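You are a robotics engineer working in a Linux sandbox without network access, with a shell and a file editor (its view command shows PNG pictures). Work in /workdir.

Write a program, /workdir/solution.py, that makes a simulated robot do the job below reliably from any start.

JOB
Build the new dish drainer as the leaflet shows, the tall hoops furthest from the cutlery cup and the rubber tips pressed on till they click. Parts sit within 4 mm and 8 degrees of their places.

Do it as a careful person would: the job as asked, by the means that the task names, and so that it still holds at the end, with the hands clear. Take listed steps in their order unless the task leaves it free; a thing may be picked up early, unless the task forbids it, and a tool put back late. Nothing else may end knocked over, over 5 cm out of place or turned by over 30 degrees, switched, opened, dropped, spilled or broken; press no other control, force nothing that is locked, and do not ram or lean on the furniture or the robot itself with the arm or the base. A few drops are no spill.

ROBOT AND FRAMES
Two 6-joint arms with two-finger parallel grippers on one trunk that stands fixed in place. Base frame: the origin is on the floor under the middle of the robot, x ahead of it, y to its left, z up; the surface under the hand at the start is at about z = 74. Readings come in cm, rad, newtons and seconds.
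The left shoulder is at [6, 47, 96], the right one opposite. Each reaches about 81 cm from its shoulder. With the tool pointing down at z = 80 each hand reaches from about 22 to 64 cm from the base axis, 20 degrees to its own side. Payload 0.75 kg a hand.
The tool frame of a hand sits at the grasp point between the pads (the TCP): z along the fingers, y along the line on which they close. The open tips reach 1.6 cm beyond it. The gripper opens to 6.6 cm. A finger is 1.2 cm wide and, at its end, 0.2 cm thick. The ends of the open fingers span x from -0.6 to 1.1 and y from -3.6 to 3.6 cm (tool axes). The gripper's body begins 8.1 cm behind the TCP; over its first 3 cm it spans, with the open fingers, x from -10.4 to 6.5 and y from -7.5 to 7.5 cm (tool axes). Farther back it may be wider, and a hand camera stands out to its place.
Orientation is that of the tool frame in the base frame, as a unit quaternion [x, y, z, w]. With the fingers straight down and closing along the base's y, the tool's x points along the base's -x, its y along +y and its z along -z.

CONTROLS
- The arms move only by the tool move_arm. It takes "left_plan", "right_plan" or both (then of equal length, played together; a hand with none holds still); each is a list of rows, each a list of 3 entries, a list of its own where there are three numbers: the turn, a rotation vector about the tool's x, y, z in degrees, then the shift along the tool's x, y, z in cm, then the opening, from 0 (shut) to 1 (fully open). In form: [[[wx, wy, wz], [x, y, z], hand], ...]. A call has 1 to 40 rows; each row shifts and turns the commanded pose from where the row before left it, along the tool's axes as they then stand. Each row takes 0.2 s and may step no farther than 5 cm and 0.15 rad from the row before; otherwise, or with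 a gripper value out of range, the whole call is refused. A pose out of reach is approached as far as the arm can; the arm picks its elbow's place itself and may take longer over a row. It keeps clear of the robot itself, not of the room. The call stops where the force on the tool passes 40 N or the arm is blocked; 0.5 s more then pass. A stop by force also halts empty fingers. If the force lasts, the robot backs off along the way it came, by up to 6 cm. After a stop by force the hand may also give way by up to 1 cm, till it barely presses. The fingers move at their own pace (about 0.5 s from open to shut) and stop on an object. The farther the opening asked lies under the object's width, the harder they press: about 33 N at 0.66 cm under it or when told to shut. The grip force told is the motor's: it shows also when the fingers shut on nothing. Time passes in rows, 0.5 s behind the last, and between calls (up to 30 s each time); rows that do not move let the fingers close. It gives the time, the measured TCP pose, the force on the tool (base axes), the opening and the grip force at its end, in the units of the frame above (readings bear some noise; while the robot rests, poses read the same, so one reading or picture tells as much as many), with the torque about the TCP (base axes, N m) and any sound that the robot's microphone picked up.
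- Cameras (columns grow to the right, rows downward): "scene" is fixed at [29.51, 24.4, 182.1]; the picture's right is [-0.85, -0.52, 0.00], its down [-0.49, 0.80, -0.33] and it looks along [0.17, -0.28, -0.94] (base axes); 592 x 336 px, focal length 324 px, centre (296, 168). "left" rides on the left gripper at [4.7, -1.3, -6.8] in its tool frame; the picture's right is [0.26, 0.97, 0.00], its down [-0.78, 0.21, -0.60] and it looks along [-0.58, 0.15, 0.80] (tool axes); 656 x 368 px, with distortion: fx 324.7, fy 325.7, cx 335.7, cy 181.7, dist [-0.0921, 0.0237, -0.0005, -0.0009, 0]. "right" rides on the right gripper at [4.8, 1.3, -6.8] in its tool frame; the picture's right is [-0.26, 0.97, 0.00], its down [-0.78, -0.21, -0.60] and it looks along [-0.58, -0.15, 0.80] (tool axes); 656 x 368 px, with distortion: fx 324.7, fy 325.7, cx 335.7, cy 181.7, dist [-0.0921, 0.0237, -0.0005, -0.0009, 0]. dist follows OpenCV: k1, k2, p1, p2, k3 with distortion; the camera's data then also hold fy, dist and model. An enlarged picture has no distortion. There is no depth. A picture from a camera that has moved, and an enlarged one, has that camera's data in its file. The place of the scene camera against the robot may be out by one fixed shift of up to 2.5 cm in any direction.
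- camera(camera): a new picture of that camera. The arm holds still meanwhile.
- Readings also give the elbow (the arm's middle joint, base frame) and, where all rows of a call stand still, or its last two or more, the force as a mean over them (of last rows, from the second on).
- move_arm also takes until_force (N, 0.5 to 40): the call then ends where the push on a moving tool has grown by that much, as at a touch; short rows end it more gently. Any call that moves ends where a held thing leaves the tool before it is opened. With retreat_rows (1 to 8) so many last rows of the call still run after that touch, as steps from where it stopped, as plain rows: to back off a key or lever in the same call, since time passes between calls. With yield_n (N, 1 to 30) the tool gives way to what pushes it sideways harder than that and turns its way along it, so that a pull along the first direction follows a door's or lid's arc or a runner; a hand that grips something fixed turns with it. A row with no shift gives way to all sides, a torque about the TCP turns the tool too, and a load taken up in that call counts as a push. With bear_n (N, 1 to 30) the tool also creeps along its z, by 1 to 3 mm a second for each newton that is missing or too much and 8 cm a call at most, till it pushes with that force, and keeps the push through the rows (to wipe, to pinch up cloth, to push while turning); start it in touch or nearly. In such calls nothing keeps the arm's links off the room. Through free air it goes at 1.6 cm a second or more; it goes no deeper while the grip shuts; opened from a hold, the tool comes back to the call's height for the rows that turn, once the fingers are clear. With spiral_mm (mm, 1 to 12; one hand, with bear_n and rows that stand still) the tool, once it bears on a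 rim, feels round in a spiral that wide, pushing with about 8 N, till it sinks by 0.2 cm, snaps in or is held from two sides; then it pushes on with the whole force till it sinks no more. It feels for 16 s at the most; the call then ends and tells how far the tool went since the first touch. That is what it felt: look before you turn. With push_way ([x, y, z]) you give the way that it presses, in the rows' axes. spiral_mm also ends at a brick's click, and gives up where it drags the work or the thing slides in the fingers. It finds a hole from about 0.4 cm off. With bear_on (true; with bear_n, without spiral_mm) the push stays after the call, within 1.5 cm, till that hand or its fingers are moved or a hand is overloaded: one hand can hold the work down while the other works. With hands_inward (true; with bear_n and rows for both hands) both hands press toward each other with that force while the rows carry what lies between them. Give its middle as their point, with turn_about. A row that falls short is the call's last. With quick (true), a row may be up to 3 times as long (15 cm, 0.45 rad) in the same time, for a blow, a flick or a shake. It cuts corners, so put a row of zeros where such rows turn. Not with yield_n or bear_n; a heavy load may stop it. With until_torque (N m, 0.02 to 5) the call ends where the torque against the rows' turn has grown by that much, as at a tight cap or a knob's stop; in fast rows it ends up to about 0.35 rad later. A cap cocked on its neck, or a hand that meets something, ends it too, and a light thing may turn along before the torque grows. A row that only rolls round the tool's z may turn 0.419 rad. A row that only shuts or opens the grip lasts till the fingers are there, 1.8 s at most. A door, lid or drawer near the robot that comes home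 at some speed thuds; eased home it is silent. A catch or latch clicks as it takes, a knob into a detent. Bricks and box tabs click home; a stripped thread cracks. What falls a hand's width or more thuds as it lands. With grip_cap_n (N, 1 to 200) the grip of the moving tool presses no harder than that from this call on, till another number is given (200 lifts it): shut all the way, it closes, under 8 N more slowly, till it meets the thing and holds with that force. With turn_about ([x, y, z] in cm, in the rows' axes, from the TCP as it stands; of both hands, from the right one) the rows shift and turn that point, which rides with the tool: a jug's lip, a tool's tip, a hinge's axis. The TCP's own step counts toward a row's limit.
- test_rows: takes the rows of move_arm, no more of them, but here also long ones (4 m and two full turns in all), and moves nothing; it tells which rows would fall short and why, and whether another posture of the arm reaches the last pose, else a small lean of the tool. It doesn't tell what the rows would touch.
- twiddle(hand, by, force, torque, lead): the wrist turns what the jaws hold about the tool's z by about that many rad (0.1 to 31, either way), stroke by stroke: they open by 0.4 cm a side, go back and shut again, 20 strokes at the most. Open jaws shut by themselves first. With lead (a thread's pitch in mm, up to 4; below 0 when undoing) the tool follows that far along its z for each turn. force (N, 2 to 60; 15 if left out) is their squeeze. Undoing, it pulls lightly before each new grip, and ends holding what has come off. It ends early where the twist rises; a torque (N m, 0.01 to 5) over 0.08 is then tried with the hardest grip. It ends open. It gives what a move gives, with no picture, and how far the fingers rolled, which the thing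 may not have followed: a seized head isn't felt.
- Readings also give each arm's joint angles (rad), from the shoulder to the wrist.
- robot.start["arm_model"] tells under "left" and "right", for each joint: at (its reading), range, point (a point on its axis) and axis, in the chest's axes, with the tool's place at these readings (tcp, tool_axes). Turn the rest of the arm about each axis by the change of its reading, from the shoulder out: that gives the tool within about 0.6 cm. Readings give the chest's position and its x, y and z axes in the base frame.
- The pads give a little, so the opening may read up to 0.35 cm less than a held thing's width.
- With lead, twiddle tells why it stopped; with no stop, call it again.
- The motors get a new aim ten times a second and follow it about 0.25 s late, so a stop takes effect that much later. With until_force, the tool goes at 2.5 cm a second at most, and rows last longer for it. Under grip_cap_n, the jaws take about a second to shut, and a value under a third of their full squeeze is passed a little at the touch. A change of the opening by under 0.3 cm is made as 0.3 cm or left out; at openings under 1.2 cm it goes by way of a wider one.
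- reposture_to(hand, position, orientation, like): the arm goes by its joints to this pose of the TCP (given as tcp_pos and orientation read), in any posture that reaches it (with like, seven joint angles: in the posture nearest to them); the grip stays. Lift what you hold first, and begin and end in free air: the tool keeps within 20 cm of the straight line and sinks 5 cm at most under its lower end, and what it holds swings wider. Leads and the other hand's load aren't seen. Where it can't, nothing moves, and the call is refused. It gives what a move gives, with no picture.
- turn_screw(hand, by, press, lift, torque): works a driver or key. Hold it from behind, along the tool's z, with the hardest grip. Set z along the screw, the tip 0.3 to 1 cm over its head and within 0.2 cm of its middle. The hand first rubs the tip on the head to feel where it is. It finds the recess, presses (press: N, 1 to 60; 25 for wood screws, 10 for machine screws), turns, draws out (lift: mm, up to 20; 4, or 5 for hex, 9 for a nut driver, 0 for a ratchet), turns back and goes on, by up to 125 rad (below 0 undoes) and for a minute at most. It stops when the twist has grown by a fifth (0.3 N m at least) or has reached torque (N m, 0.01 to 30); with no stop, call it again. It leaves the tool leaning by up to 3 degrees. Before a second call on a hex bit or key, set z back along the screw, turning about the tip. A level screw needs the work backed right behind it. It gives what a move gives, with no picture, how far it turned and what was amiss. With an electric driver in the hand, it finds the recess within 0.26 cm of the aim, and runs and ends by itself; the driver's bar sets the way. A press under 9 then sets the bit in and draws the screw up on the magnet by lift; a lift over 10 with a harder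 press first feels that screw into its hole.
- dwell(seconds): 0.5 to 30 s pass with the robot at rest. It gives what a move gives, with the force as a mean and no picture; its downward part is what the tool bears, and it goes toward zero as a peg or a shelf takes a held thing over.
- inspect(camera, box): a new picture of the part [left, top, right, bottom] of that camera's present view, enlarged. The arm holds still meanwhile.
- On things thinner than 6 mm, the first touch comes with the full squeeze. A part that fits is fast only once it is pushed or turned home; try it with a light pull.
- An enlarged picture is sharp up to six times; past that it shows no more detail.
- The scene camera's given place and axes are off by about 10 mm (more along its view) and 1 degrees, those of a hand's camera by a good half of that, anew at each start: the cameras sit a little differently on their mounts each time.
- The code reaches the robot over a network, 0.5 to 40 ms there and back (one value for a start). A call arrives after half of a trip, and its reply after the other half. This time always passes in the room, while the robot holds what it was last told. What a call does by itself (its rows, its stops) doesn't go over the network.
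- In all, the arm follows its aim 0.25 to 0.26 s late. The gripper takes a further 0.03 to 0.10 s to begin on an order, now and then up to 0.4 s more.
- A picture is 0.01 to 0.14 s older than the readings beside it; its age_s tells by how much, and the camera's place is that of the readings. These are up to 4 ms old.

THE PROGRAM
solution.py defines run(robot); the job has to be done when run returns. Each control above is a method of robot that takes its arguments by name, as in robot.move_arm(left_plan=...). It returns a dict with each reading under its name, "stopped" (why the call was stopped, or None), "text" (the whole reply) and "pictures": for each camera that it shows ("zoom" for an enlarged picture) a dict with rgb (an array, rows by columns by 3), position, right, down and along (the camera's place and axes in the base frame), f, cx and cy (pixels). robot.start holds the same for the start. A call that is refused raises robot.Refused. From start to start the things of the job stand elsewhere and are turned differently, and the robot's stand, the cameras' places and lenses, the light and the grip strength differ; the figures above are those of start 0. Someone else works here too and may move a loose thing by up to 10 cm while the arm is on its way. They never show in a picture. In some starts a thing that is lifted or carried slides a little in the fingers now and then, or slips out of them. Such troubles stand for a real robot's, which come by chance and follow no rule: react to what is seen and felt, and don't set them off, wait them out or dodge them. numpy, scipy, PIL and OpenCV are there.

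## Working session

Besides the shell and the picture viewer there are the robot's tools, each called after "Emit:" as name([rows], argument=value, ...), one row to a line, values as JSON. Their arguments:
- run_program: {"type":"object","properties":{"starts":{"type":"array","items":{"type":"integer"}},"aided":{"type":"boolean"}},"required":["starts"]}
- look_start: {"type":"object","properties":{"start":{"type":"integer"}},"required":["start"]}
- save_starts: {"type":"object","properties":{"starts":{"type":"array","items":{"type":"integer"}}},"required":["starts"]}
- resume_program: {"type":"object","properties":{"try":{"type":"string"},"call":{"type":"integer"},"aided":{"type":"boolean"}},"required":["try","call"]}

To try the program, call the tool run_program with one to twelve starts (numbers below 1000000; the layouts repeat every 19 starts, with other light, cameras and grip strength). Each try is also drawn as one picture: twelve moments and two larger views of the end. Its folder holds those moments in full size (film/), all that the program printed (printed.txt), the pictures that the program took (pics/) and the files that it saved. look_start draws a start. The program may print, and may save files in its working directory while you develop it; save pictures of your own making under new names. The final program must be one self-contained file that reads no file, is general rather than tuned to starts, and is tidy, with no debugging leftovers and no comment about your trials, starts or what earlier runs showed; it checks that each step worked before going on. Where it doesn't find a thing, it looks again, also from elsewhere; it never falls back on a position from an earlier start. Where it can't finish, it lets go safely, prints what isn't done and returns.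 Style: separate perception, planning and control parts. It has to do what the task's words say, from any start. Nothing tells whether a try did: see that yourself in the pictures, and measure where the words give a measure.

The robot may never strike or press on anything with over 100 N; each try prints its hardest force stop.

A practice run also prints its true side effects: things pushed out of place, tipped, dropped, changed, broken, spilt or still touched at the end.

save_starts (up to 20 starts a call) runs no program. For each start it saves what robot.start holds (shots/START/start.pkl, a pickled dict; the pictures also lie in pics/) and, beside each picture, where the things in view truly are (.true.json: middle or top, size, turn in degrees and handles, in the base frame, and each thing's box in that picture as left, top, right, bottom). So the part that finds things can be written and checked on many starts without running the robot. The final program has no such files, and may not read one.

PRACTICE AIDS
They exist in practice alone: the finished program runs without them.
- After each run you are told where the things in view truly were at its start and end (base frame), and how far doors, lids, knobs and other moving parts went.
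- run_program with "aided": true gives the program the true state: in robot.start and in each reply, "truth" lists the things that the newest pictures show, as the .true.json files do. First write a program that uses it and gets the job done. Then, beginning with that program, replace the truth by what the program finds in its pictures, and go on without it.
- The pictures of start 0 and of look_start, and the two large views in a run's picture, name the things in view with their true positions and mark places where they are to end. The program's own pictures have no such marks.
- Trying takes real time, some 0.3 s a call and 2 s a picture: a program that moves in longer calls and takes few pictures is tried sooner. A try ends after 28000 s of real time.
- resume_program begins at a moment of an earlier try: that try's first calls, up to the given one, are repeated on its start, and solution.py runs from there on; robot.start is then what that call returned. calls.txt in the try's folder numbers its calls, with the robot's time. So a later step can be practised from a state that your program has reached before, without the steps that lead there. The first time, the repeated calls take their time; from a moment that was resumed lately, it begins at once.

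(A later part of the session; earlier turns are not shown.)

Emit:
run_program(starts=[19,20,21,22,25,26,27,28])

```text
start 19: the program ran to its end; ended at 2837 s after 1416 calls; force stops 0; side effects: none; picture: runs/031_start19/film.png
truly, at the start (base frame, cm): drainer deck middle [48.1, -9.8, 75.5], turned -86.0 degrees; tall plate hoop middle [53.4, 32.8, 79.3], turned -93.0 degrees; tall plate hoop middle [37.7, 24.9, 79.3], turned -93.0 degrees; tall plate hoop middle [53.0, 24.2, 79.3], turned -93.0 degrees; tall plate hoop middle [38.0, 33.5, 79.3], turned -93.0 degrees; low saucer hoop middle [53.2, 28.5, 77.6], turned -93.0 degrees; low saucer hoop middle [37.5, 20.6, 77.6], turned -93.0 degrees; low saucer hoop middle [52.9, 19.9, 77.6], turned -93.0 degrees; low saucer hoop middle [37.9, 29.2, 77.6], turned -93.0 degrees; beech drainer handle middle [52.7, 15.6, 77.4], turned -93.0 degrees; beech drainer handle middle [37.3, 16.3, 77.4], turned -93.0 degrees; beech glass post middle [57.1, -33.8, 80.4], turned -90.0 degrees; beech glass post middle [57.1, -39.3, 80.4], turned -90.0 degrees; beech glass post middle [57.1, -44.8, 80.4], turned -90.0 degrees; black cutlery cup middle [44.8, -35.8, 78.4], turned -90.0 degrees; teal cutlery divider middle [50.3, -47.8, 79.3], turned -90.0 degrees
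truly, at the end (base frame, cm): drainer deck middle [48.1, -9.8, 75.5], turned -86.0 degrees; tall plate hoop middle [43.8, -5.3, 80.3], turned -86.0 degrees; tall plate hoop middle [43.4, 2.4, 80.3], turned 94.0 degrees; tall plate hoop middle [43.7, -2.8, 80.3], turned -86.0 degrees; tall plate hoop middle [43.6, -0.4, 80.3], turned 94.0 degrees; low saucer hoop middle [44.4, -15.6, 78.6], turned 94.0 degrees; low saucer hoop middle [44.0, -7.8, 78.6], turned 94.0 degrees; low saucer hoop middle [44.3, -13.1, 78.6], turned 94.0 degrees; low saucer hoop middle [44.2, -10.6, 78.6], turned 94.0 degrees; beech drainer handle middle [49.1, -25.6, 78.4], turned 94.0 degrees; beech drainer handle middle [47.2, 6.0, 78.4], turned 94.0 degrees; beech glass post middle [56.1, -5.8, 81.4], turned -72.0 degrees; beech glass post middle [55.6, 1.7, 81.4], turned 68.0 degrees; beech glass post middle [56.5, -13.3, 81.4], turned -48.0 degrees; black cutlery cup middle [44.2, -21.0, 79.4], turned -86.0 degrees; teal cutlery divider middle [44.2, -21.0, 80.7], turned 93.0 degrees

start 20: the program ran to its end; ended at 2646 s after 1362 calls; force stops 0; side effects: none; picture: runs/031_start20/film.png
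truly, at the start (base frame, cm): drainer deck middle [56.7, 0.9, 75.5], turned -87.0 degrees; tall plate hoop middle [62.3, 42.8, 79.3], turned -95.0 degrees; tall plate hoop middle [46.2, 35.6, 79.3], turned -95.0 degrees; tall plate hoop middle [61.6, 34.3, 79.3], turned -95.0 degrees; tall plate hoop middle [47.0, 44.2, 79.3], turned -95.0 degrees; low saucer hoop middle [61.9, 38.6, 77.6], turned -95.0 degrees; low saucer hoop middle [45.8, 31.4, 77.6], turned -95.0 degrees; low saucer hoop middle [61.2, 30.0, 77.6], turned -95.0 degrees; low saucer hoop middle [46.6, 39.9, 77.6], turned -95.0 degrees; beech drainer handle middle [60.8, 25.7, 77.4], turned -95.0 degrees; beech drainer handle middle [45.5, 27.1, 77.4], turned -95.0 degrees; beech glass post middle [64.6, -24.5, 80.4], turned -90.0 degrees; beech glass post middle [64.6, -30.0, 80.4], turned -90.0 degrees; beech glass post middle [64.6, -35.5, 80.4], turned -90.0 degrees; black cutlery cup middle [52.3, -26.4, 78.4], turned -90.0 degrees; teal cutlery divider middle [57.7, -38.5, 79.3], turned -90.0 degrees
truly, at the end (base frame, cm): drainer deck middle [54.4, -0.4, 75.5], turned -91.0 degrees; tall plate hoop middle [50.5, 4.1, 80.3], turned -91.0 degrees; tall plate hoop middle [50.7, 12.2, 80.3], turned 89.0 degrees; tall plate hoop middle [50.6, 7.0, 80.3], turned -91.0 degrees; tall plate hoop middle [50.6, 9.3, 80.3], turned -91.0 degrees; low saucer hoop middle [50.3, -6.0, 78.6], turned -91.0 degrees; low saucer hoop middle [50.4, 1.6, 78.6], turned 89.0 degrees; low saucer hoop middle [50.3, -3.3, 78.6], turned -91.0 degrees; low saucer hoop middle [50.4, -0.7, 78.6], turned 89.0 degrees; beech drainer handle middle [54.1, -16.4, 78.4], turned 89.0 degrees; beech drainer handle middle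 [54.8, 15.6, 78.4], turned 89.0 degrees; beech glass post middle [62.5, -4.5, 81.4], turned -49.0 degrees; beech glass post middle [62.8, 10.4, 81.4], turned -61.0 degrees; beech glass post middle [62.7, 2.9, 81.4], turned -32.0 degrees; black cutlery cup middle [49.6, -11.4, 79.4], turned -91.0 degrees; teal cutlery divider middle [49.5, -11.4, 80.7], turned -91.0 degrees

start 21: the program ran to its end; ended at 2288 s after 1275 calls; force stops 0; side effects: none; picture: runs/031_start21/film.png
truly, at the start (base frame, cm): drainer deck middle [43.0, 6.1, 75.5], turned -86.0 degrees; tall plate hoop middle [48.7, 47.1, 79.3], turned -94.0 degrees; tall plate hoop middle [32.7, 39.6, 79.3], turned -94.0 degrees; tall plate hoop middle [48.1, 38.5, 79.3], turned -94.0 degrees; tall plate hoop middle [33.3, 48.2, 79.3], turned -94.0 degrees; low saucer hoop middle [48.4, 42.8, 77.6], turned -94.0 degrees; low saucer hoop middle [32.4, 35.3, 77.6], turned -94.0 degrees; low saucer hoop middle [47.7, 34.2, 77.6], turned -94.0 degrees; low saucer hoop middle [33.0, 43.9, 77.6], turned -94.0 degrees; beech drainer handle middle [47.4, 29.9, 77.4], turned -94.0 degrees; beech drainer handle middle [32.1, 31.0, 77.4], turned -94.0 degrees; beech glass post middle [50.2, -18.8, 80.4], turned -91.0 degrees; beech glass post middle [50.2, -24.3, 80.4], turned -91.0 degrees; beech glass post middle [50.1, -29.8, 80.4], turned -91.0 degrees; black cutlery cup middle [37.9, -20.7, 78.4], turned -91.0 degrees; teal cutlery divider middle [43.3, -32.7, 79.3], turned -91.0 degrees
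truly, at the end (base frame, cm): drainer deck middle [42.9, 6.1, 75.5], turned -86.0 degrees; tall plate hoop middle [38.7, 10.6, 80.3], turned -86.0 degrees; tall plate hoop middle [38.2, 18.4, 80.3], turned -86.0 degrees; tall plate hoop middle [38.5, 12.9, 80.3], turned 94.0 degrees; tall plate hoop middle [38.3, 15.8, 80.3], turned 94.0 degrees; low saucer hoop middle [39.3, 0.1, 78.6], turned -86.0 degrees; low saucer hoop middle [38.8, 8.0, 78.6], turned -86.0 degrees; low saucer hoop middle [39.2, 2.8, 78.6], turned -87.0 degrees; low saucer hoop middle [39.0, 5.2, 78.6], turned 94.0 degrees; beech drainer handle middle [44.0, -10.0, 78.4], turned 94.0 degrees; beech drainer handle middle [42.0, 22.0, 78.4], turned 94.0 degrees; beech glass post middle [51.4, 2.7, 81.4], turned -88.0 degrees; beech glass post middle [50.5, 17.7, 81.4], turned -43.0 degrees; beech glass post middle [50.9, 10.2, 81.4], turned -168.0 degrees; black cutlery cup middle [39.1, -5.1, 79.4], turned -86.0 degrees; teal cutlery divider middle [39.2, -5.1, 80.7], turned -86.0 degrees

start 22: the program ran to its end; ended at 2214 s after 1111 calls; force stops 0; side effects: none; picture: runs/031_start22/film.png
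truly, at the start (base frame, cm): drainer deck middle [43.8, -4.5, 75.5], turned -95.0 degrees; tall plate hoop middle [46.8, 39.5, 79.3], turned -90.0 degrees; tall plate hoop middle [31.4, 30.9, 79.3], turned -90.0 degrees; tall plate hoop middle [46.8, 30.9, 79.3], turned -90.0 degrees; tall plate hoop middle [31.4, 39.5, 79.3], turned -90.0 degrees; low saucer hoop middle [46.8, 35.2, 77.6], turned -90.0 degrees; low saucer hoop middle [31.4, 26.6, 77.6], turned -90.0 degrees; low saucer hoop middle [46.8, 26.6, 77.6], turned -90.0 degrees; low saucer hoop middle [31.4, 35.2, 77.6], turned -90.0 degrees; beech drainer handle middle [46.8, 22.3, 77.4], turned -90.0 degrees; beech drainer handle middle [31.4, 22.3, 77.4], turned -90.0 degrees; beech glass post middle [52.1, -28.8, 80.4], turned -90.0 degrees; beech glass post middle [52.1, -34.3, 80.4], turned -90.0 degrees; beech glass post middle [52.1, -39.8, 80.4], turned -90.0 degrees; black cutlery cup middle [39.8, -30.8, 78.4], turned -90.0 degrees; teal cutlery divider middle [45.3, -42.8, 79.3], turned -90.0 degrees
truly, at the end (base frame, cm): drainer deck middle [43.8, -4.5, 75.5], turned -95.0 degrees; tall plate hoop middle [40.3, 0.5, 80.3], turned 85.0 degrees; tall plate hoop middle [40.8, 8.0, 80.3], turned -95.0 degrees; tall plate hoop middle [40.4, 2.8, 80.3], turned 85.0 degrees; tall plate hoop middle [40.7, 5.6, 80.3], turned -95.0 degrees; low saucer hoop middle [39.4, -9.9, 78.6], turned 85.0 degrees; low saucer hoop middle [40.0, -2.1, 78.6], turned 85.0 degrees; low saucer hoop middle [39.6, -7.3, 78.6], turned -95.0 degrees; low saucer hoop middle [39.8, -4.7, 78.6], turned 86.0 degrees; beech drainer handle middle [42.6, -20.6, 78.4], turned -95.0 degrees; beech drainer handle middle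 [45.1, 11.3, 78.4], turned -95.0 degrees; beech glass post middle [51.7, -9.2, 81.4], turned -16.0 degrees; beech glass post middle [52.3, -1.7, 81.4], turned 28.0 degrees; beech glass post middle [52.9, 5.8, 81.4], turned -138.0 degrees; black cutlery cup middle [38.4, -15.1, 79.4], turned 85.0 degrees; teal cutlery divider middle [38.4, -15.0, 80.7], turned -95.0 degrees

start 25: the program ran to its end; ended at 2723 s after 1443 calls; force stops 0; side effects: none; picture: runs/031_start25/film.png
truly, at the start (base frame, cm): drainer deck middle [53.8, 0.2, 75.5], turned -87.0 degrees; tall plate hoop middle [56.3, 43.1, 79.3], turned -84.0 degrees; tall plate hoop middle [41.9, 32.9, 79.3], turned -84.0 degrees; tall plate hoop middle [57.2, 34.5, 79.3], turned -84.0 degrees; tall plate hoop middle [41.0, 41.5, 79.3], turned -84.0 degrees; low saucer hoop middle [56.7, 38.8, 77.6], turned -84.0 degrees; low saucer hoop middle [42.3, 28.6, 77.6], turned -84.0 degrees; low saucer hoop middle [57.6, 30.3, 77.6], turned -84.0 degrees; low saucer hoop middle [41.4, 37.2, 77.6], turned -84.0 degrees; beech drainer handle middle [58.1, 26.0, 77.4], turned -84.0 degrees; beech drainer handle middle [42.8, 24.4, 77.4], turned -84.0 degrees; beech glass post middle [62.1, -23.8, 80.4], turned -90.0 degrees; beech glass post middle [62.1, -29.3, 80.4], turned -90.0 degrees; beech glass post middle [62.1, -34.8, 80.4], turned -90.0 degrees; black cutlery cup middle [49.8, -25.8, 78.4], turned -90.0 degrees; teal cutlery divider middle [55.3, -37.8, 79.3], turned -90.0 degrees
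truly, at the end (base frame, cm): drainer deck middle [52.0, -0.5, 75.5], turned -91.0 degrees; tall plate hoop middle [48.2, 6.9, 80.3], turned -91.0 degrees; tall plate hoop middle [48.2, 9.5, 80.3], turned 89.0 degrees; tall plate hoop middle [48.1, 4.3, 80.3], turned -91.0 degrees; tall plate hoop middle [48.2, 12.1, 80.3], turned -91.0 degrees; low saucer hoop middle [48.0, -6.1, 78.6], turned 89.0 degrees; low saucer hoop middle [48.1, -0.9, 78.6], turned 89.0 degrees; low saucer hoop middle [48.1, -3.5, 78.6], turned -91.0 degrees; low saucer hoop middle [48.1, 1.7, 78.6], turned -91.0 degrees; beech drainer handle middle [51.9, -16.5, 78.4], turned 89.0 degrees; beech drainer handle middle [52.3, 15.5, 78.4], turned -91.0 degrees; beech glass post middle [60.2, -4.5, 81.4], turned -148.0 degrees; beech glass post middle [60.3, 2.9, 81.4], turned -141.0 degrees; beech glass post middle [60.4, 10.4, 81.4], turned -74.0 degrees; black cutlery cup middle [47.4, -11.4, 79.4], turned -91.0 degrees; teal cutlery divider middle [47.4, -11.5, 80.7], turned 89.0 degrees

start 26: the program ran to its end; ended at 2896 s after 1592 calls; force stops 0; side effects: none; picture: runs/031_start26/film.png
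truly, at the start (base frame, cm): drainer deck middle [52.5, 5.1, 75.5], turned -91.0 degrees; tall plate hoop middle [55.8, 50.2, 79.3], turned -88.0 degrees; tall plate hoop middle [40.8, 41.0, 79.3], turned -88.0 degrees; tall plate hoop middle [56.2, 41.6, 79.3], turned -88.0 degrees; tall plate hoop middle [40.5, 49.6, 79.3], turned -88.0 degrees; low saucer hoop middle [56.0, 45.9, 77.6], turned -88.0 degrees; low saucer hoop middle [41.0, 36.7, 77.6], turned -88.0 degrees; low saucer hoop middle [56.4, 37.3, 77.6], turned -88.0 degrees; low saucer hoop middle [40.6, 45.3, 77.6], turned -88.0 degrees; beech drainer handle middle [56.5, 33.0, 77.4], turned -88.0 degrees; beech drainer handle middle [41.1, 32.4, 77.4], turned -88.0 degrees; beech glass post middle [62.7, -19.0, 80.4], turned -92.0 degrees; beech glass post middle [62.5, -24.5, 80.4], turned -92.0 degrees; beech glass post middle [62.4, -29.9, 80.4], turned -92.0 degrees; black cutlery cup middle [50.3, -20.6, 78.4], turned -92.0 degrees; teal cutlery divider middle [55.5, -32.8, 79.3], turned -92.0 degrees
truly, at the end (base frame, cm): drainer deck middle [49.7, 4.2, 75.5], turned -96.0 degrees; tall plate hoop middle [46.5, 11.9, 80.3], turned 84.0 degrees; tall plate hoop middle [46.8, 14.7, 80.3], turned 84.0 degrees; tall plate hoop middle [46.2, 9.1, 80.3], turned -96.0 degrees; tall plate hoop middle [47.0, 17.1, 80.3], turned 84.0 degrees; low saucer hoop middle [45.4, 1.6, 78.6], turned 84.0 degrees; low saucer hoop middle [45.7, 4.1, 78.6], turned 84.0 degrees; low saucer hoop middle [45.2, -1.2, 78.6], turned -96.0 degrees; low saucer hoop middle [46.0, 6.7, 78.6], turned -96.0 degrees; beech drainer handle middle [48.1, -11.7, 78.4], turned 84.0 degrees; beech drainer handle middle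 [51.3, 20.1, 78.4], turned 84.0 degrees; beech glass post middle [59.0, 14.4, 81.4], turned 27.0 degrees; beech glass post middle [57.5, -0.5, 81.4], turned -6.0 degrees; beech glass post middle [58.3, 6.9, 81.4], turned -80.0 degrees; black cutlery cup middle [44.1, -6.2, 79.4], turned -96.0 degrees; teal cutlery divider middle [44.1, -6.1, 80.7], turned 84.0 degrees

start 27: the program ran to its end; ended at 2098 s after 1087 calls; force stops 0; side effects: none; picture: runs/031_start27/film.png
truly, at the start (base frame, cm): drainer deck middle [48.2, -3.5, 75.5], turned -91.0 degrees; tall plate hoop middle [51.3, 37.9, 79.3], turned -90.0 degrees; tall plate hoop middle [35.9, 29.3, 79.3], turned -90.0 degrees; tall plate hoop middle [51.3, 29.3, 79.3], turned -90.0 degrees; tall plate hoop middle [35.9, 37.9, 79.3], turned -90.0 degrees; low saucer hoop middle [51.3, 33.6, 77.6], turned -90.0 degrees; low saucer hoop middle [35.9, 25.0, 77.6], turned -90.0 degrees; low saucer hoop middle [51.3, 25.0, 77.6], turned -90.0 degrees; low saucer hoop middle [35.9, 33.6, 77.6], turned -90.0 degrees; beech drainer handle middle [51.3, 20.7, 77.4], turned -90.0 degrees; beech drainer handle middle [35.9, 20.7, 77.4], turned -90.0 degrees; beech glass post middle [57.8, -27.4, 80.4], turned -86.0 degrees; beech glass post middle [58.2, -32.9, 80.4], turned -86.0 degrees; beech glass post middle [58.7, -38.4, 80.4], turned -86.0 degrees; black cutlery cup middle [45.7, -30.3, 78.4], turned -86.0 degrees; teal cutlery divider middle [52.1, -41.9, 79.3], turned -86.0 degrees
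truly, at the end (base frame, cm): drainer deck middle [48.2, -3.5, 75.5], turned -91.0 degrees; tall plate hoop middle [44.3, 1.3, 80.3], turned -92.0 degrees; tall plate hoop middle [44.4, 6.5, 80.3], turned -91.0 degrees; tall plate hoop middle [44.3, 3.7, 80.3], turned -91.0 degrees; tall plate hoop middle [44.5, 9.1, 80.3], turned 89.0 degrees; low saucer hoop middle [44.1, -9.1, 78.6], turned -91.0 degrees; low saucer hoop middle [44.2, -3.9, 78.6], turned 89.0 degrees; low saucer hoop middle [44.1, -6.5, 78.6], turned -92.0 degrees; low saucer hoop middle [44.2, -1.4, 78.6], turned 89.0 degrees; beech drainer handle middle [47.8, -19.5, 78.4], turned 89.0 degrees; beech drainer handle middle [48.6, 12.5, 78.4], turned 89.0 degrees; beech glass post middle [56.5, -0.2, 81.4], turned 40.0 degrees; beech glass post middle [56.3, -7.7, 81.4], turned -62.0 degrees; beech glass post middle [56.6, 7.3, 81.4], turned -74.0 degrees; black cutlery cup middle [43.5, -14.3, 79.4], turned 89.0 degrees; teal cutlery divider middle [43.5, -14.3, 80.7], turned -91.0 degrees

start 28: the program ran to its end; ended at 2536 s after 1354 calls; force stops 0; side effects: none; picture: runs/031_start28/film.png
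truly, at the start (base frame, cm): drainer deck middle [53.5, -14.5, 75.5], turned -87.0 degrees; tall plate hoop middle [59.5, 28.4, 79.3], turned -91.0 degrees; tall plate hoop middle [43.9, 20.2, 79.3], turned -91.0 degrees; tall plate hoop middle [59.3, 19.8, 79.3], turned -91.0 degrees; tall plate hoop middle [44.1, 28.8, 79.3], turned -91.0 degrees; low saucer hoop middle [59.4, 24.1, 77.6], turned -91.0 degrees; low saucer hoop middle [43.8, 15.9, 77.6], turned -91.0 degrees; low saucer hoop middle [59.2, 15.5, 77.6], turned -91.0 degrees; low saucer hoop middle [44.0, 24.5, 77.6], turned -91.0 degrees; beech drainer handle middle [59.1, 11.2, 77.4], turned -91.0 degrees; beech drainer handle middle [43.7, 11.6, 77.4], turned -91.0 degrees; beech glass post middle [62.1, -38.8, 80.4], turned -90.0 degrees; beech glass post middle [62.1, -44.3, 80.4], turned -90.0 degrees; beech glass post middle [62.1, -49.8, 80.4], turned -90.0 degrees; black cutlery cup middle [49.8, -40.8, 78.4], turned -90.0 degrees; teal cutlery divider middle [55.3, -52.8, 79.3], turned -90.0 degrees
truly, at the end (base frame, cm): drainer deck middle [53.5, -14.6, 75.5], turned -87.0 degrees; tall plate hoop middle [49.2, -10.1, 80.3], turned 93.0 degrees; tall plate hoop middle [48.8, -2.3, 80.3], turned -86.0 degrees; tall plate hoop middle [49.1, -7.3, 80.3], turned 93.0 degrees; tall plate hoop middle [48.9, -4.9, 80.3], turned -86.0 degrees; low saucer hoop middle [49.8, -20.5, 78.6], turned 93.0 degrees; low saucer hoop middle [49.4, -12.7, 78.6], turned -87.0 degrees; low saucer hoop middle [49.7, -17.9, 78.6], turned 93.0 degrees; low saucer hoop middle [49.5, -15.2, 78.6], turned 93.0 degrees; beech drainer handle middle [54.4, -30.5, 78.4], turned 93.0 degrees; beech drainer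 handle middle [52.6, 1.4, 78.4], turned -87.0 degrees; beech glass post middle [61.0, -3.1, 81.4], turned 32.0 degrees; beech glass post middle [61.5, -10.5, 81.4], turned -71.0 degrees; beech glass post middle [61.9, -18.1, 81.4], turned -49.0 degrees; black cutlery cup middle [49.6, -25.8, 79.4], turned 93.0 degrees; teal cutlery divider middle [49.5, -25.8, 80.7], turned 93.0 degrees
eat_pose(seat); r = inverse(g) @ p.pose
                       ~~~~~~~~~~~~~~~~~^^^^^^
  File "solution.py", line 1101, in seat_pose
    return (seat.base.part.pose if seat.base else self.deck) @ seat.relative
            ^^^^^^^^^^^^^^^^^^^
AttributeError: 'NoneType' object has no attribute 'pose'
```

```bash
cd /workdir; python3 lg.py 031 -q | cut -c1-260
```

```text
## 031_start19
 cali surv
    @108 find divider 0 of 1 001_find 001_find
   
    @108 find tip 2 of 3 [33.75 -39.18 74.34 h151 l0.1] [33.79 -44.69 74.35 h-142 l0.0] 002_find 002_find
   
    @120 find divider 0 of 1 003_find 003_find
   
    @132 find divider 0 of 1 004_find 004_find
   
    @145 find divider 0 of 1 005_find 005_find
   
    @157 find divider 0 of 1 006_find 006_find
   
    @169 find divider 0 of 1 007_find 007_find
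   
    @181 find divider 0 of 1 008_find 008_find
   
    @193 find divider 0 of 1 009_find 009_find
   
    @205 find divider 0 of 1 010_find 010_find
   
    @217 find divider 0 of 1 011_find 011_find
   
    @230 find divider 0 of 1 012_find 012_find
   
    @242 find divider 0 of 1 013_find 013_find
   
    @254 find divider 0 of 1 014_find 014_find
   
    @254 PRINT Looking again, as not found: divider.
    surv
    @268 find divider 0 of 1 016_find 016_find
   
    @280 find divider 0 of 1 017_find 017_find
   
    @292 find divider 0 of 1 018_find 018_find
   
    @304 find divider 0 of 1 019_find 019_find
   
    @316 find divider 0 of 1 020_find 020_find
   
    @328 find divider 0 of 1 021_find 021_find
   
    @340 find divider 0 of 1 022_find 022_find
   
    @353 find divider 0 of 1 023_find 023_find
   
    @365 find divider 0 of 1 024_find 024_find
   
    @377 find divider 0 of 1 025_find 025_find
   
    @389 find divider 0 of 1 026_find 026_find
   
    @401 find divider 0 of 1 027_find 027_find
   
    @413 find divider 1 of 1 [50.86 -47.59 74.41 h91 l0.8] 028_find 028_find
   
1 handle: pickL
    @451 PRINT Looking again, as the right arm finds no way aside.
    reco pickL handR inseR 0.05 0.20/2.3
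16 sponge dish: pickR inseR 0.04 0.48/8.6
    @1228 PRINT The sponge dish does not sit right.
    pickR inseR 0.04 0.14/0.2
check: 0.16/3.0 0.14/2.3 0.05/0.3 0.27/3.4 0.03/0.2 0.05/0.3 0.13/2.8 0.07/0.6 0.06/0.3 0.12/3.2 0.25/0.3 0.14/0.3 0.25/0.3 0.05/0.8 0.19/0.7 0.03/0.7 0.29/0.6 0.03/0.5 0.18/1.0
    @1414 PRINT The drainer is built.
   
1416 2837  END real 1475 cpu 146 mb 400
## 031_start20
 cali surv
    @102 find cup 0 of 1 001_find 001_find
   
6 low hoop: pickL handR
    @422 PRINT Looking again, as the low hoop has slid in the fingers.
    reco handR inseR 0.09 0.17/2.5
17 cup: pickR (glance q0.41 087) (q0.28 088)
    @1120 PRINT Looking again, as the cup is not where it was.
    reco find surv pickR inseR 0.17 b4 b7 b4 b7
    DIAG told [[0.1, 0.12, 0.59], [0.09, 0.14, 0.67]] seen [[0.86, -0.06, 0.1], [0.73, 0.07, 1.33]] lean 0.4 6.5
    @1195 PRINT Looking again, as the cup did not go in.
    reco inseR
    @1206 PRINT Looking again, as the cup has slid in the fingers.
    reco inseR 0.21 0.08/0.3
check: 0.10/0.3 0.09/0.4 0.06/0.2 0.28/3.0 0.08/0.2 0.26/3.3 0.17/3.3 0.16/2.7 0.15/3.0 0.09/0.9 0.12/0.2 0.10/0.2 0.20/0.3 0.17/1.5 0.13/2.3 0.13/0.2 0.21/0.8 0.07/0.4 0.17/0.4
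    @1360 PRINT The drainer is built.
   
1362 2646  END real 1479 cpu 122 mb 390
## 031_start21
16 sponge dish: pickR inseR 0.03 0.56/6.2
    @895 PRINT The sponge dish does not sit right.
    pickR inseR 0.16 0.01/0.3
17 cup: pickR inseR 0.14 b4 b7
    DIAG told [[0.04, 0.02, 0.78], [0.02, 0.05, 0.77]] seen [[0.06, 0.3, 1.26], [0.02, 0.36, 1.15]] lean 0.2 0.7
    @1005 PRINT Looking again, as the cup did not go in.
    reco inseR 0.04 b4 0.64/6.9
    @1036 PRINT The cup does not sit right.
    pickR (glance q0.64 086) inseR 0.02 b4 b7
    DIAG told [[0.02, -0.06, 0.84], [0.01, -0.04, 0.91]] seen [[0.42, 0.46, 0.27], [0.43, 0.34, 1.41]] lean 0.5 5.3
    @1088 PRINT Looking again, as the cup did not go in.
    reco inseR 0.05 b4 b7
    DIAG told [[0.1, -0.07, 0.9], [0.1, -0.07, 0.95]] seen [[0.35, 0.02, 0.75], [0.21, 0.22, 1.32]] lean 0.3 2.6
    @1123 PRINT Looking again, as the cup did not go in.
    reco inseR 0.29 0.11/0.2
check: 0.18/2.5 0.18/3.1 0.06/0.3 0.03/0.3 0.22/3.6 0.03/0.2 0.05/0.6 0.13/3.7 0.05/0.3 0.14/4.0 0.06/0.2 0.07/0.2 0.05/0.4 0.08/0.5 0.05/1.6 0.05/1.2 0.22/0.8 0.06/0.5 0.14/0.8
    @1273 PRINT The drainer is built.
   
1275 2288  END real 1312 cpu 100 mb 383
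## 031_start22
 cali surv
    @105 find cup 0 of 1 001_find 001_find
   
    @105 find divider 0 of 1 002_find 002_find
   
    @117 find divider 0 of 1 003_find 003_find
   
    @129 find divider 0 of 1 004_find 004_find
   
    @141 find divider 0 of 1 005_find 005_find
   
    @154 find divider 0 of 1 006_find 006_find
   
    @166 find divider 0 of 1 007_find 007_find
   
    @178 find divider 0 of 1 008_find 008_find
   
    @190 find divider 1 of 1 [45.26 -43.33 74.36 h-89 l0.9] 009_find 009_find
   
16 sponge dish: pickR inseR 0.03 0.59/8.0
    @919 PRINT The sponge dish does not sit right.
    pickR inseR 0.06 0.11/0.3
check: 0.17/2.5 0.16/3.3 0.27/3.6 0.05/0.4 0.25/3.7 0.05/0.3 0.05/0.7 0.05/0.6 0.06/0.3 0.07/0.7 0.09/0.3 0.06/0.3 0.11/0.4 0.09/0.2 0.02/0.2 0.04/1.1 0.18/1.2 0.08/0.0 0.19/0.7
    @1109 PRINT The drainer is built.
   
1111 2214  END real 1187 cpu 124 mb 400
## 031_start25
 cali surv
    @106 find divider 0 of 1 001_find 001_find
   
    @120 find divider 0 of 1 002_find 002_find
   
    @132 find divider 0 of 1 003_find 003_find
   
    @144 find divider 0 of 1 004_find 004_find
   
    @157 find divider 0 of 1 005_find 005_find
   
    @169 find divider 0 of 1 006_find 006_find
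   
    @181 find divider 0 of 1 007_find 007_find
   
    @193 find divider 0 of 1 008_find 008_find
   
    @205 find divider 1 of 1 [55.25 -38.12 74.39 h90 l0.3] 009_find 009_find
   
3 tall hoop: pickL inseL 0.04 b4 b7
    DIAG told [[0.24, 0.06, 1.2], [0.25, 0.0, 1.12]] seen [[0.35, 0.09, 1.42], [0.36, 0.08, 1.36]] lean 0.5 0.8
    @403 PRINT Looking again, as the tall hoop did not go in.
    reco inseL 0.05 0.05/0.1
9 low hoop: pickL handR inseR 0.07 b4 b7
    DIAG told [[0.12, -0.48, 1.19], [0.13, -0.55, 1.15]] seen [[0.09, 0.34, 1.51], [0.08, 0.39, 1.64]] lean 0.2 7.1
    @721 PRINT Looking again, as the low hoop did not go in.
    reco inseR 0.06 b4 b7
    DIAG told [[0.12, -0.17, 1.18], [0.13, -0.17, 1.21]] seen [[0.2, 0.28, 1.51], [0.19, 0.3, 1.62]] lean 0.2 3.0
    @752 PRINT Looking again, as the low hoop did not go in.
    reco inseR 0.08 0.04/0.5
17 cup: pickR inseR 0.06 b4 b7 0.63/5.7
    @1265 PRINT The cup does not sit right.
    pickR inseR 0.07 b4 b7
    DIAG told [[0.33, 0.03, 1.16], [0.31, 0.07, 1.04]] seen [[0.43, -0.0, 1.19], [0.37, 0.12, 1.06]] lean 0.6 1.2
    @1311 PRINT Looking again, as the cup did not go in.
    reco inseR 0.06 0.14/0.2
check: 0.10/0.8 0.08/0.2 0.06/0.4 0.05/0.3 0.06/0.3 0.04/0.4 0.07/0.2 0.04/0.6 0.08/0.5 0.08/0.3 0.27/0.2 0.13/0.1 0.20/0.2 0.10/1.7 0.09/1.1 0.04/0.6 0.19/0.8 0.05/0.3 0.13/0.3
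    @1441 PRINT The drainer is built.
   
1443 2722  END real 1457 cpu 124 mb 399
## 031_start26
16 sponge dish: pickR inseR 0.11 b4 b7
    DIAG told [[0.26, 0.21, 0.56], [0.26, 0.23, 0.43]] seen [[0.18, 0.25, 0.71], [0.17, 0.27, 0.57]] lean 0.9 1.9
    @977 PRINT Looking again, as the sponge dish did not go in.
    reco inseR 0.06 0.61/6.0
    @1006 PRINT The sponge dish does not sit right.
    pickR inseR 0.07 b4 0.43/4.9
    @1063 PRINT The sponge dish does not sit right.
    pickR inseR 0.05 b4 b7
    DIAG told [[0.12, 0.08, 0.71], [0.12, 0.08, 0.65]] seen [[0.15, 0.27, 0.92], [0.18, 0.23, 0.73]] lean 0.4 1.5
    @1102 PRINT Looking again, as the sponge dish did not go in.
    reco inseR 0.02 b4 b7
    DIAG told [[0.13, 0.22, 0.6], [0.14, 0.2, 0.51]] seen [[0.3, 0.2, 0.78], [0.27, 0.25, 0.89]] lean 0.6 3.7
    @1132 PRINT Looking again, as the sponge dish did not go in.
    reco inseR 0.10 b4 0.53/4.3
    @1178 PRINT The sponge dish does not sit right.
    pickR inseR 0.08 b4 b7
    DIAG told [[0.06, 0.07, 0.96], [0.07, 0.05, 0.94]] seen [[0.11, 0.18, 0.69], [0.13, 0.15, 0.73]] lean 0.2 0.4
    @1230 PRINT Looking again, as the sponge dish did not go in.
    reco inseR 0.27 0.09/0.3
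17 cup: pickR inseR 0.05 b4 b7
    DIAG told [[-0.07, 0.08, 0.81], [-0.02, -0.04, 0.8]] seen [[-0.08, 0.15, 1.19], [-0.13, 0.27, 1.13]] lean 0.3 0.6
    @1310 PRINT Looking again, as the cup did not go in.
    reco inseR 0.11 b4 b7
    DIAG told [[0.21, 0.08, 0.92], [0.2, 0.1, 1.03]] seen [[0.14, 0.12, 1.17], [0.1, 0.23, 1.2]] lean 0.5 0.1
    @1349 PRINT Looking again, as the cup did not go in.
    reco inseR 0.08 b4 b7 0.70/6.2
    @1391 PRINT The cup does not sit right.
    pickR inseR 0.10 b4 b7
    DIAG told [[0.1, -0.09, 0.92], [0.06, 0.03, 0.89]] seen [[0.29, -0.2, 1.17], [0.17, 0.12, 1.17]] lean 0.2 0.2
    @1439 PRINT Looking again, as the cup did not go in.
    reco inseR 0.08 b4 0.07/0.2
check: 0.13/0.1 0.05/0.4 0.10/0.2 0.27/3.3 0.10/0.3 0.24/3.4 0.09/0.1 0.09/0.1 0.08/0.5 0.16/3.0 0.28/0.4 0.30/0.1 0.13/0.1 0.11/1.7 0.34/0.3 0.07/1.1 0.29/1.2 0.16/0.3 0.24/0.3
    @1590 PRINT The drainer is built.
   
1592 2896  END real 1652 cpu 124 mb 383
## 031_start27
 cali surv
    @111 find cup 0 of 1 001_find 001_find
   
14 tip: pickR inseR 0.04 b4 b7
    DIAG told [[0.01, 0.12, 1.5], [0.01, 0.12, 1.5]] seen [[0.4, 0.41, 1.12], [0.4, 0.41, 1.12]] lean 0.4 0.3
    @765 PRINT Looking again, as the tip did not go in.
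    reco 0.10/0.3 set_R pickL inseL (q0.32 070) OUT 0.08 b6 CLICK b10 0.14/0.3 0.17/0.8
check: 0.10/0.2 0.14/0.3 0.07/0.1 0.08/0.2 0.26/3.5 0.03/0.1 0.18/3.1 0.06/0.2 0.04/0.4 0.07/0.1 0.13/0.2 0.07/0.3 0.17/0.2 0.15/0.3 0.15/1.0 0.07/1.8 0.17/1.1 0.09/0.6 0.14/0.2
    @1085 PRINT The drainer is built.
   
1087 2098  END real 1152 cpu 87 mb 385
## 031_start28
2 tall hoop: pickL inseL 0.04 b4 b7
    DIAG told [[0.21, -0.17, 1.73], [0.21, -0.17, 1.66]] seen [[0.21, -0.48, 1.6], [0.21, -0.44, 1.58]] lean 0.8 2.6
    @235 PRINT Looking again, as the tall hoop did not go in.
    reco inseL 0.05 b4 b7
    DIAG told [[-0.48, 0.19, 2.18], [-0.47, 0.13, 2.32]] seen [[-0.29, -0.26, 2.15], [-0.28, -0.34, 2.23]] lean 0.9 2.6
    @278 PRINT Looking again, as the tall hoop did not go in.
    reco handR inseR 0.03 0.07/0.2
3 tall hoop: pickL inseL
    @350 PRINT Looking again, as the tall hoop has slid in the fingers.
    reco inseL 0.13 0.05/0.2
16 sponge dish: pickR inseR 0.04 0.56/5.5
    @1115 PRINT The sponge dish does not sit right.
    pickR inseR 0.04 b4 0.11/0.5
17 cup: pickR inseR 0.13 b4 b7
    DIAG told [[0.09, 0.09, 0.94], [0.08, 0.11, 1.04]] seen [[0.01, 0.28, 1.14], [-0.01, 0.3, 1.25]] lean 0.5 1.4
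    @1217 PRINT Looking again, as the cup did not go in.
    reco inseR 0.10 b4 0.15/0.2
check: 0.13/0.3 0.10/0.5 0.08/0.2 0.07/0.1 0.18/3.2 0.10/0.2 0.08/0.3 0.07/3.3 0.13/0.3 0.12/0.3 0.47/0.6
    @1352 PRINT The post does not sit right.
    0.20/0.7 0.10/0.2
    @1354 Traceback (most recent call last):
   
    @Attr rror: 'NoneType' object has no attribute 'pose'
   
1354 2536   END real 1427 cpu 101 mb 384
```

View /workdir/runs/031_start26/film.png

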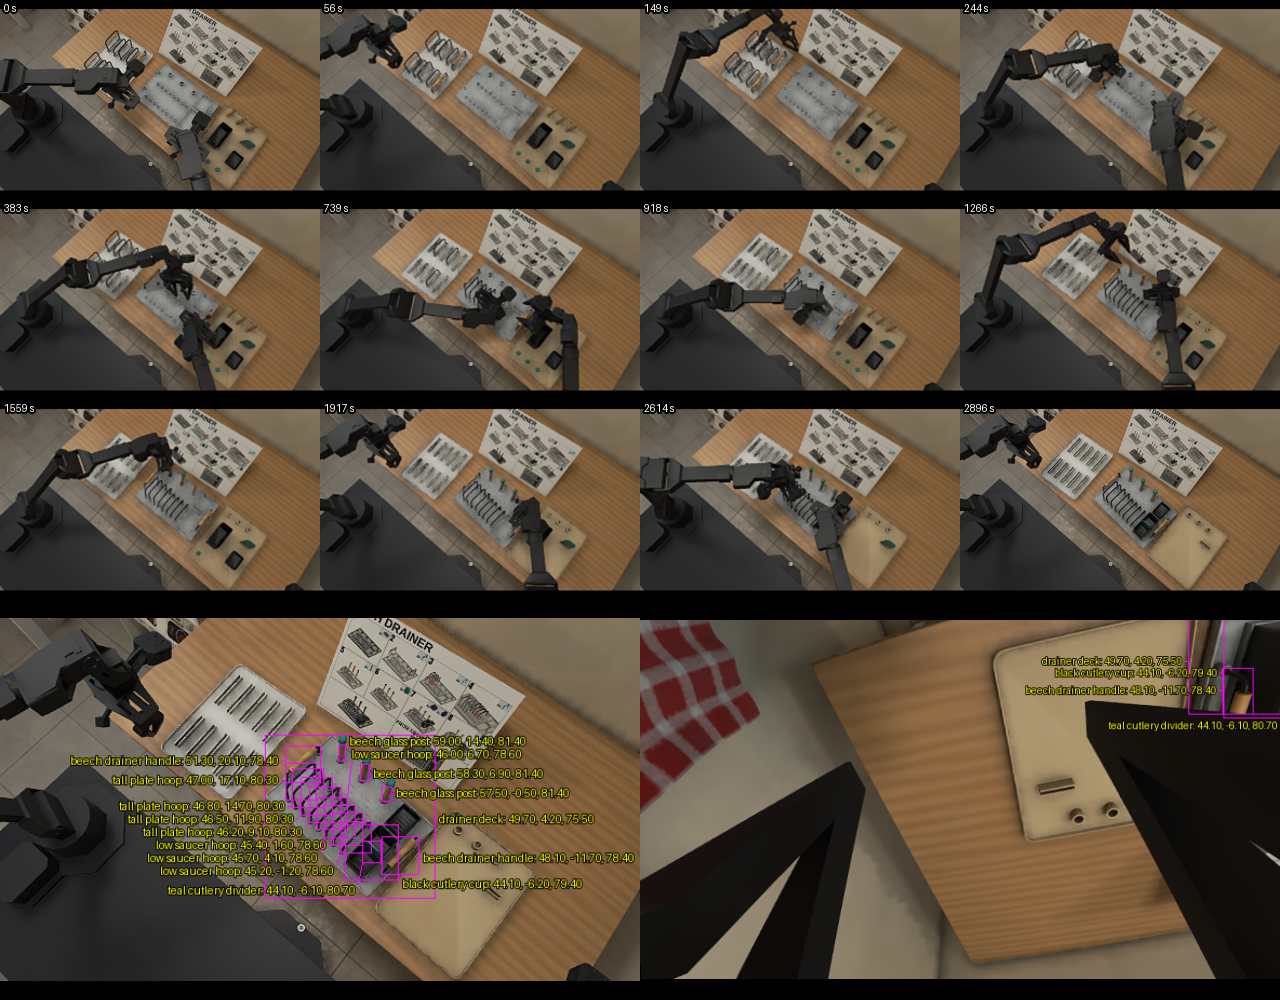

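```bash
cd /workdir
cat ln.sh sh.py; ./ln.sh 031_start26 940 1140 170 | grep -v "park\|settle\|gripped\|choose"
```

```text
#!/bin/bash
# ln.sh run from to : log lines by call number
awk -v a=$2 -v b=$3 '$1>=a && $1<=b' /workdir/runs/$1/log.txt | grep -v "= settle" | sed 's/  */ /g' | cut -c1-${4:-180}
import sys,cv2,numpy as np,glob
# sh.py run idx... : stacks dbg pictures, 3 tiles a row
r=glob.glob('/workdir/runs/%s*'%sys.argv[1])[0]; T=[]
for a in sys.argv[2:]:
    f=glob.glob(r+'/dbg/%03d_*'%int(a))[0]; im=cv2.imread(f)
    for x in range(0,im.shape[1],492): t=im[:,x:x+492].copy(); cv2.putText(t,a,(3,14),0,.5,(0,255,255),1); T.append(t)
n=min(3,len(T))
while len(T)%n: T.append(T[0]*0)
cv2.imwrite('/workdir/view/t.png',np.vstack([np.hstack(T[j:j+n]) for j in range(0,len(T),n)]))
 946 1753 = measure left -> fit q0.66 n200 v3 d0.063 step [0.1 0.1 0.2] [ 0. 0.01 -0.01] 079_measure
 946 1753 = in_hand sponge dish[55.45 -7.04 81.23 h172 l0.1] -> 
 962 1774 = _line_up sponge dish[55.24 -7.05 76.65 h174 l0.1] -> 0.11 
 965 1777 bear 4 off [ 0.23 0.19 -0.01] F [12.5, 8.5, 5.8] turn 0.8
 966 1777 bear 7 off [ 0.22 0.19 -0.04] F [13.6, 9.6, 9.3] turn 0.9
 966 1777 = _lower sponge dish[55.41 -6.82 75.85 h175 l0.9] -> False 
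 975 1806 = measure left -> fit q0.65 n179 v4 d0.060 step [0.8 1.2 0.2] [ 0.04 -0.05 -0.19] 080_measure
 975 1806 DIAG told [[0.26, 0.21, 0.56], [0.26, 0.23, 0.43]] seen [[0.18, 0.25, 0.71], [0.17, 0.27, 0.57]] lean 0.9 1.9
 976 1806 081_feet
 977 1809 X insert the sponge dish did not go in 
 977 1809 PRINT Looking again, as the sponge dish did not go in.
 977 1809 > recover sponge dish[55.36 -6.84 78.53 h175 l0.7] False
 979 1812 > insert sponge dish[55.44 -6.83 84.88 h175 l1.1] seat sponge dish r(3.6,0.2,2.7 p15 l0 c1.3)
 983 1821 = measure left 0.80 1 -> fit q0.79 n58 v1 d0.062 step [ 0. -0. 0.2] [-0.07 -0.02 -0. ] 082_measure
 983 1821 = deck left -> 0.11 
 991 1836 = measure left -> fit q0.67 n191 v3 d0.067 step [ 1. 1.7 -2.7] [ 0.05 -0.35 -0.11] 083_measure
 991 1836 = in_hand sponge dish[54.84 -6.78 81.46 h178 l1.7] -> 
 996 1841 = _line_up sponge dish[55.14 -7.09 76.67 h175 l0.1] -> 0.06 
 998 1843 = _lower sponge dish[55.38 -6.97 75.60 h175 l0.4] -> True 
1006 1856 = measure left -> fit q0.84 n193 v3 d0.065 step [ 0.5 6. -0.1] [-0.38 -0.01 0.56] 084_measure
1006 1856 = at_rest sponge dish[55.53 -7.06 75.92 h175 l6.0] -> 
1006 1856 SEATED sponge dish [0.25 0.02 0.56] lean 6.0 turn -0.1
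1006 1856 PRINT The sponge dish does not sit right.
1006 1856 > pick sponge dish[55.53 -7.06 75.92 h175 l6.0] r(3.3,0.1,2.5 p10 l0 c0.6)
1010 1862 = glance sponge dish[55.77 -7.07 75.94 h175 l6.1] -> True fit q1.00 n31 v1 d0.116 step [-0.1 0.1 -0.1] [0. 0.23 0.01] 085_glance
1022 1875 > insert sponge dish[55.63 -7.07 84.30 h175 l5.7] seat sponge dish r(3.4,0.3,2.5 p9 l0 c1.2)
1025 1880 = measure left 0.80 1 -> fit q0.78 n54 v1 d0.054 step [ 0. -0. -0.] [-0.07 0.01 -0. ] 086_measure
1025 1880 = deck left -> 0.07 
1032 1899 = measure left -> fit q0.79 n208 v3 d0.057 step [ 1.3 1.5 -0.9] [-0.16 -0.18 0.32] 087_measure
1032 1899 = in_hand sponge dish[54.90 -6.93 80.80 h176 l2.0] -> 
1053 1923 = _line_up sponge dish[55.14 -7.21 76.55 h175 l0.1] -> 0.07 
1055 1925 bear 4 off [ 0.04 -0.01 -0.19] F [-2.7, -1.7, 6.1] turn 0.1
1056 1926 = _lower sponge dish[55.23 -7.06 75.48 h175 l0.3] -> True 
1063 1941 = measure left -> fit q0.90 n118 v2 d0.061 step [-0.4 4.9 -0.4] [-0.32 -0.03 0.37] 088_measure
1063 1941 = at_rest sponge dish[55.47 -7.04 75.73 h174 l4.9] -> 
1063 1941 SEATED sponge dish [0.22 0.02 0.37] lean 4.9 turn -0.4
1063 1941 PRINT The sponge dish does not sit right.
1063 1941 > pick sponge dish[55.47 -7.04 75.73 h174 l4.9] r(3.3,-1.3,2.5 p14 l0 c1.1)
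1066 1944 = glance sponge dish[55.33 -6.99 75.71 h174 l4.7] -> True fit q0.92 n50 v1 d0.090 step [0.2 0.1 0. ] [ 0.03 -0.14 0.01] 089_glance
1072 1952 > insert sponge dish[55.21 -6.99 84.11 h174 l4.5] seat sponge dish r(3.3,-1.2,2.4 p14 l0 c1.7)
1075 1956 = measure left 0.80 1 -> fit q0.71 n69 v1 d0.064 step [-0. -0. 0.1] [-0.01 0.04 0. ] 090_measure
1075 1956 = deck left -> 0.13 
1080 1966 = measure left -> fit q0.90 n136 v2 d0.063 step [ 0.8 -0. 0.1] [-0.19 0.07 0.15] 091_measure
1080 1966 = in_hand sponge dish[55.03 -7.03 80.84 h175 l1.0] -> 
1091 1983 = _line_up sponge dish[55.24 -6.91 76.68 h175 l0.1] -> 0.05 
1093 1985 bear 4 off [ 0.11 0.08 -0.02] F [-6.2, -4.8, 7.0] turn 0.5
1094 1986 bear 7 off [ 0.11 0.06 -0.01] F [9.7, 7.0, 11.5] turn 0.4
1094 1986 = _lower sponge dish[55.34 -6.86 76.03 h175 l0.4] -> False 
1100 2006 = measure left -> fit q0.82 n144 v3 d0.060 step [-1.1 -0.3 -0.6] [ 0.18 -0.04 -0.02] 092_measure
1100 2006 DIAG told [[0.12, 0.08, 0.71], [0.12, 0.08, 0.65]] seen [[0.15, 0.27, 0.92], [0.18, 0.23, 0.73]] lean 0.4 1.5
1101 2006 093_feet
1102 2009 X insert the sponge dish did not go in 
1102 2009 PRINT Looking again, as the sponge dish did not go in.
1102 2009 > recover sponge dish[55.32 -6.96 78.39 h175 l0.2] False
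1104 2013 > insert sponge dish[55.51 -6.81 84.83 h174 l0.5] seat sponge dish r(3.3,-1.4,2.6 p14 l1 c1.0)
1107 2018 = measure left 0.80 1 -> fit q0.72 n64 v1 d0.062 step [0. 0. 0.] [-0. -0.03 0. ] 094_measure
1107 2018 = deck left -> 0.04 
1114 2037 = measure left -> fit q0.66 n194 v3 d0.065 step [-1.8 3.2 -1.2] [-0.15 -0.16 0.16] 095_measure
1114 2037 = in_hand sponge dish[55.30 -6.90 81.14 h176 l3.9] -> 
1120 2046 = _line_up sponge dish[55.03 -7.04 76.71 h175 l0.2] -> 0.02 
1123 2050 bear 4 off [0.16 0.21 0.01] F [-4.4, -3.0, 7.9] turn 0.7
1124 2051 bear 7 off [ 0.12 0.17 -0.02] F [0.0, -0.2, 11.5] turn 0.6
1124 2051 = _lower sponge dish[55.17 -6.84 75.91 h175 l0.6] -> False 
1130 2067 = measure left -> fit q0.71 n136 v3 d0.057 step [-1.6 -3.8 0.2] [ 0.26 0.08 -0.05] 096_measure
1130 2067 DIAG told [[0.13, 0.22, 0.6], [0.14, 0.2, 0.51]] seen [[0.3, 0.2, 0.78], [0.27, 0.25, 0.89]] lean 0.6 3.7
1131 2067 097_feet
1132 2070 X insert the sponge dish did not go in 
1132 2070 PRINT Looking again, as the sponge dish did not go in.
1132 2070 > recover sponge dish[55.16 -7.00 78.45 h175 l0.2] False
1134 2073 > insert sponge dish[55.27 -6.82 83.65 h175 l0.3] seat sponge dish r(3.2,-1.5,2.8 p11 l1 c3.1)
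```

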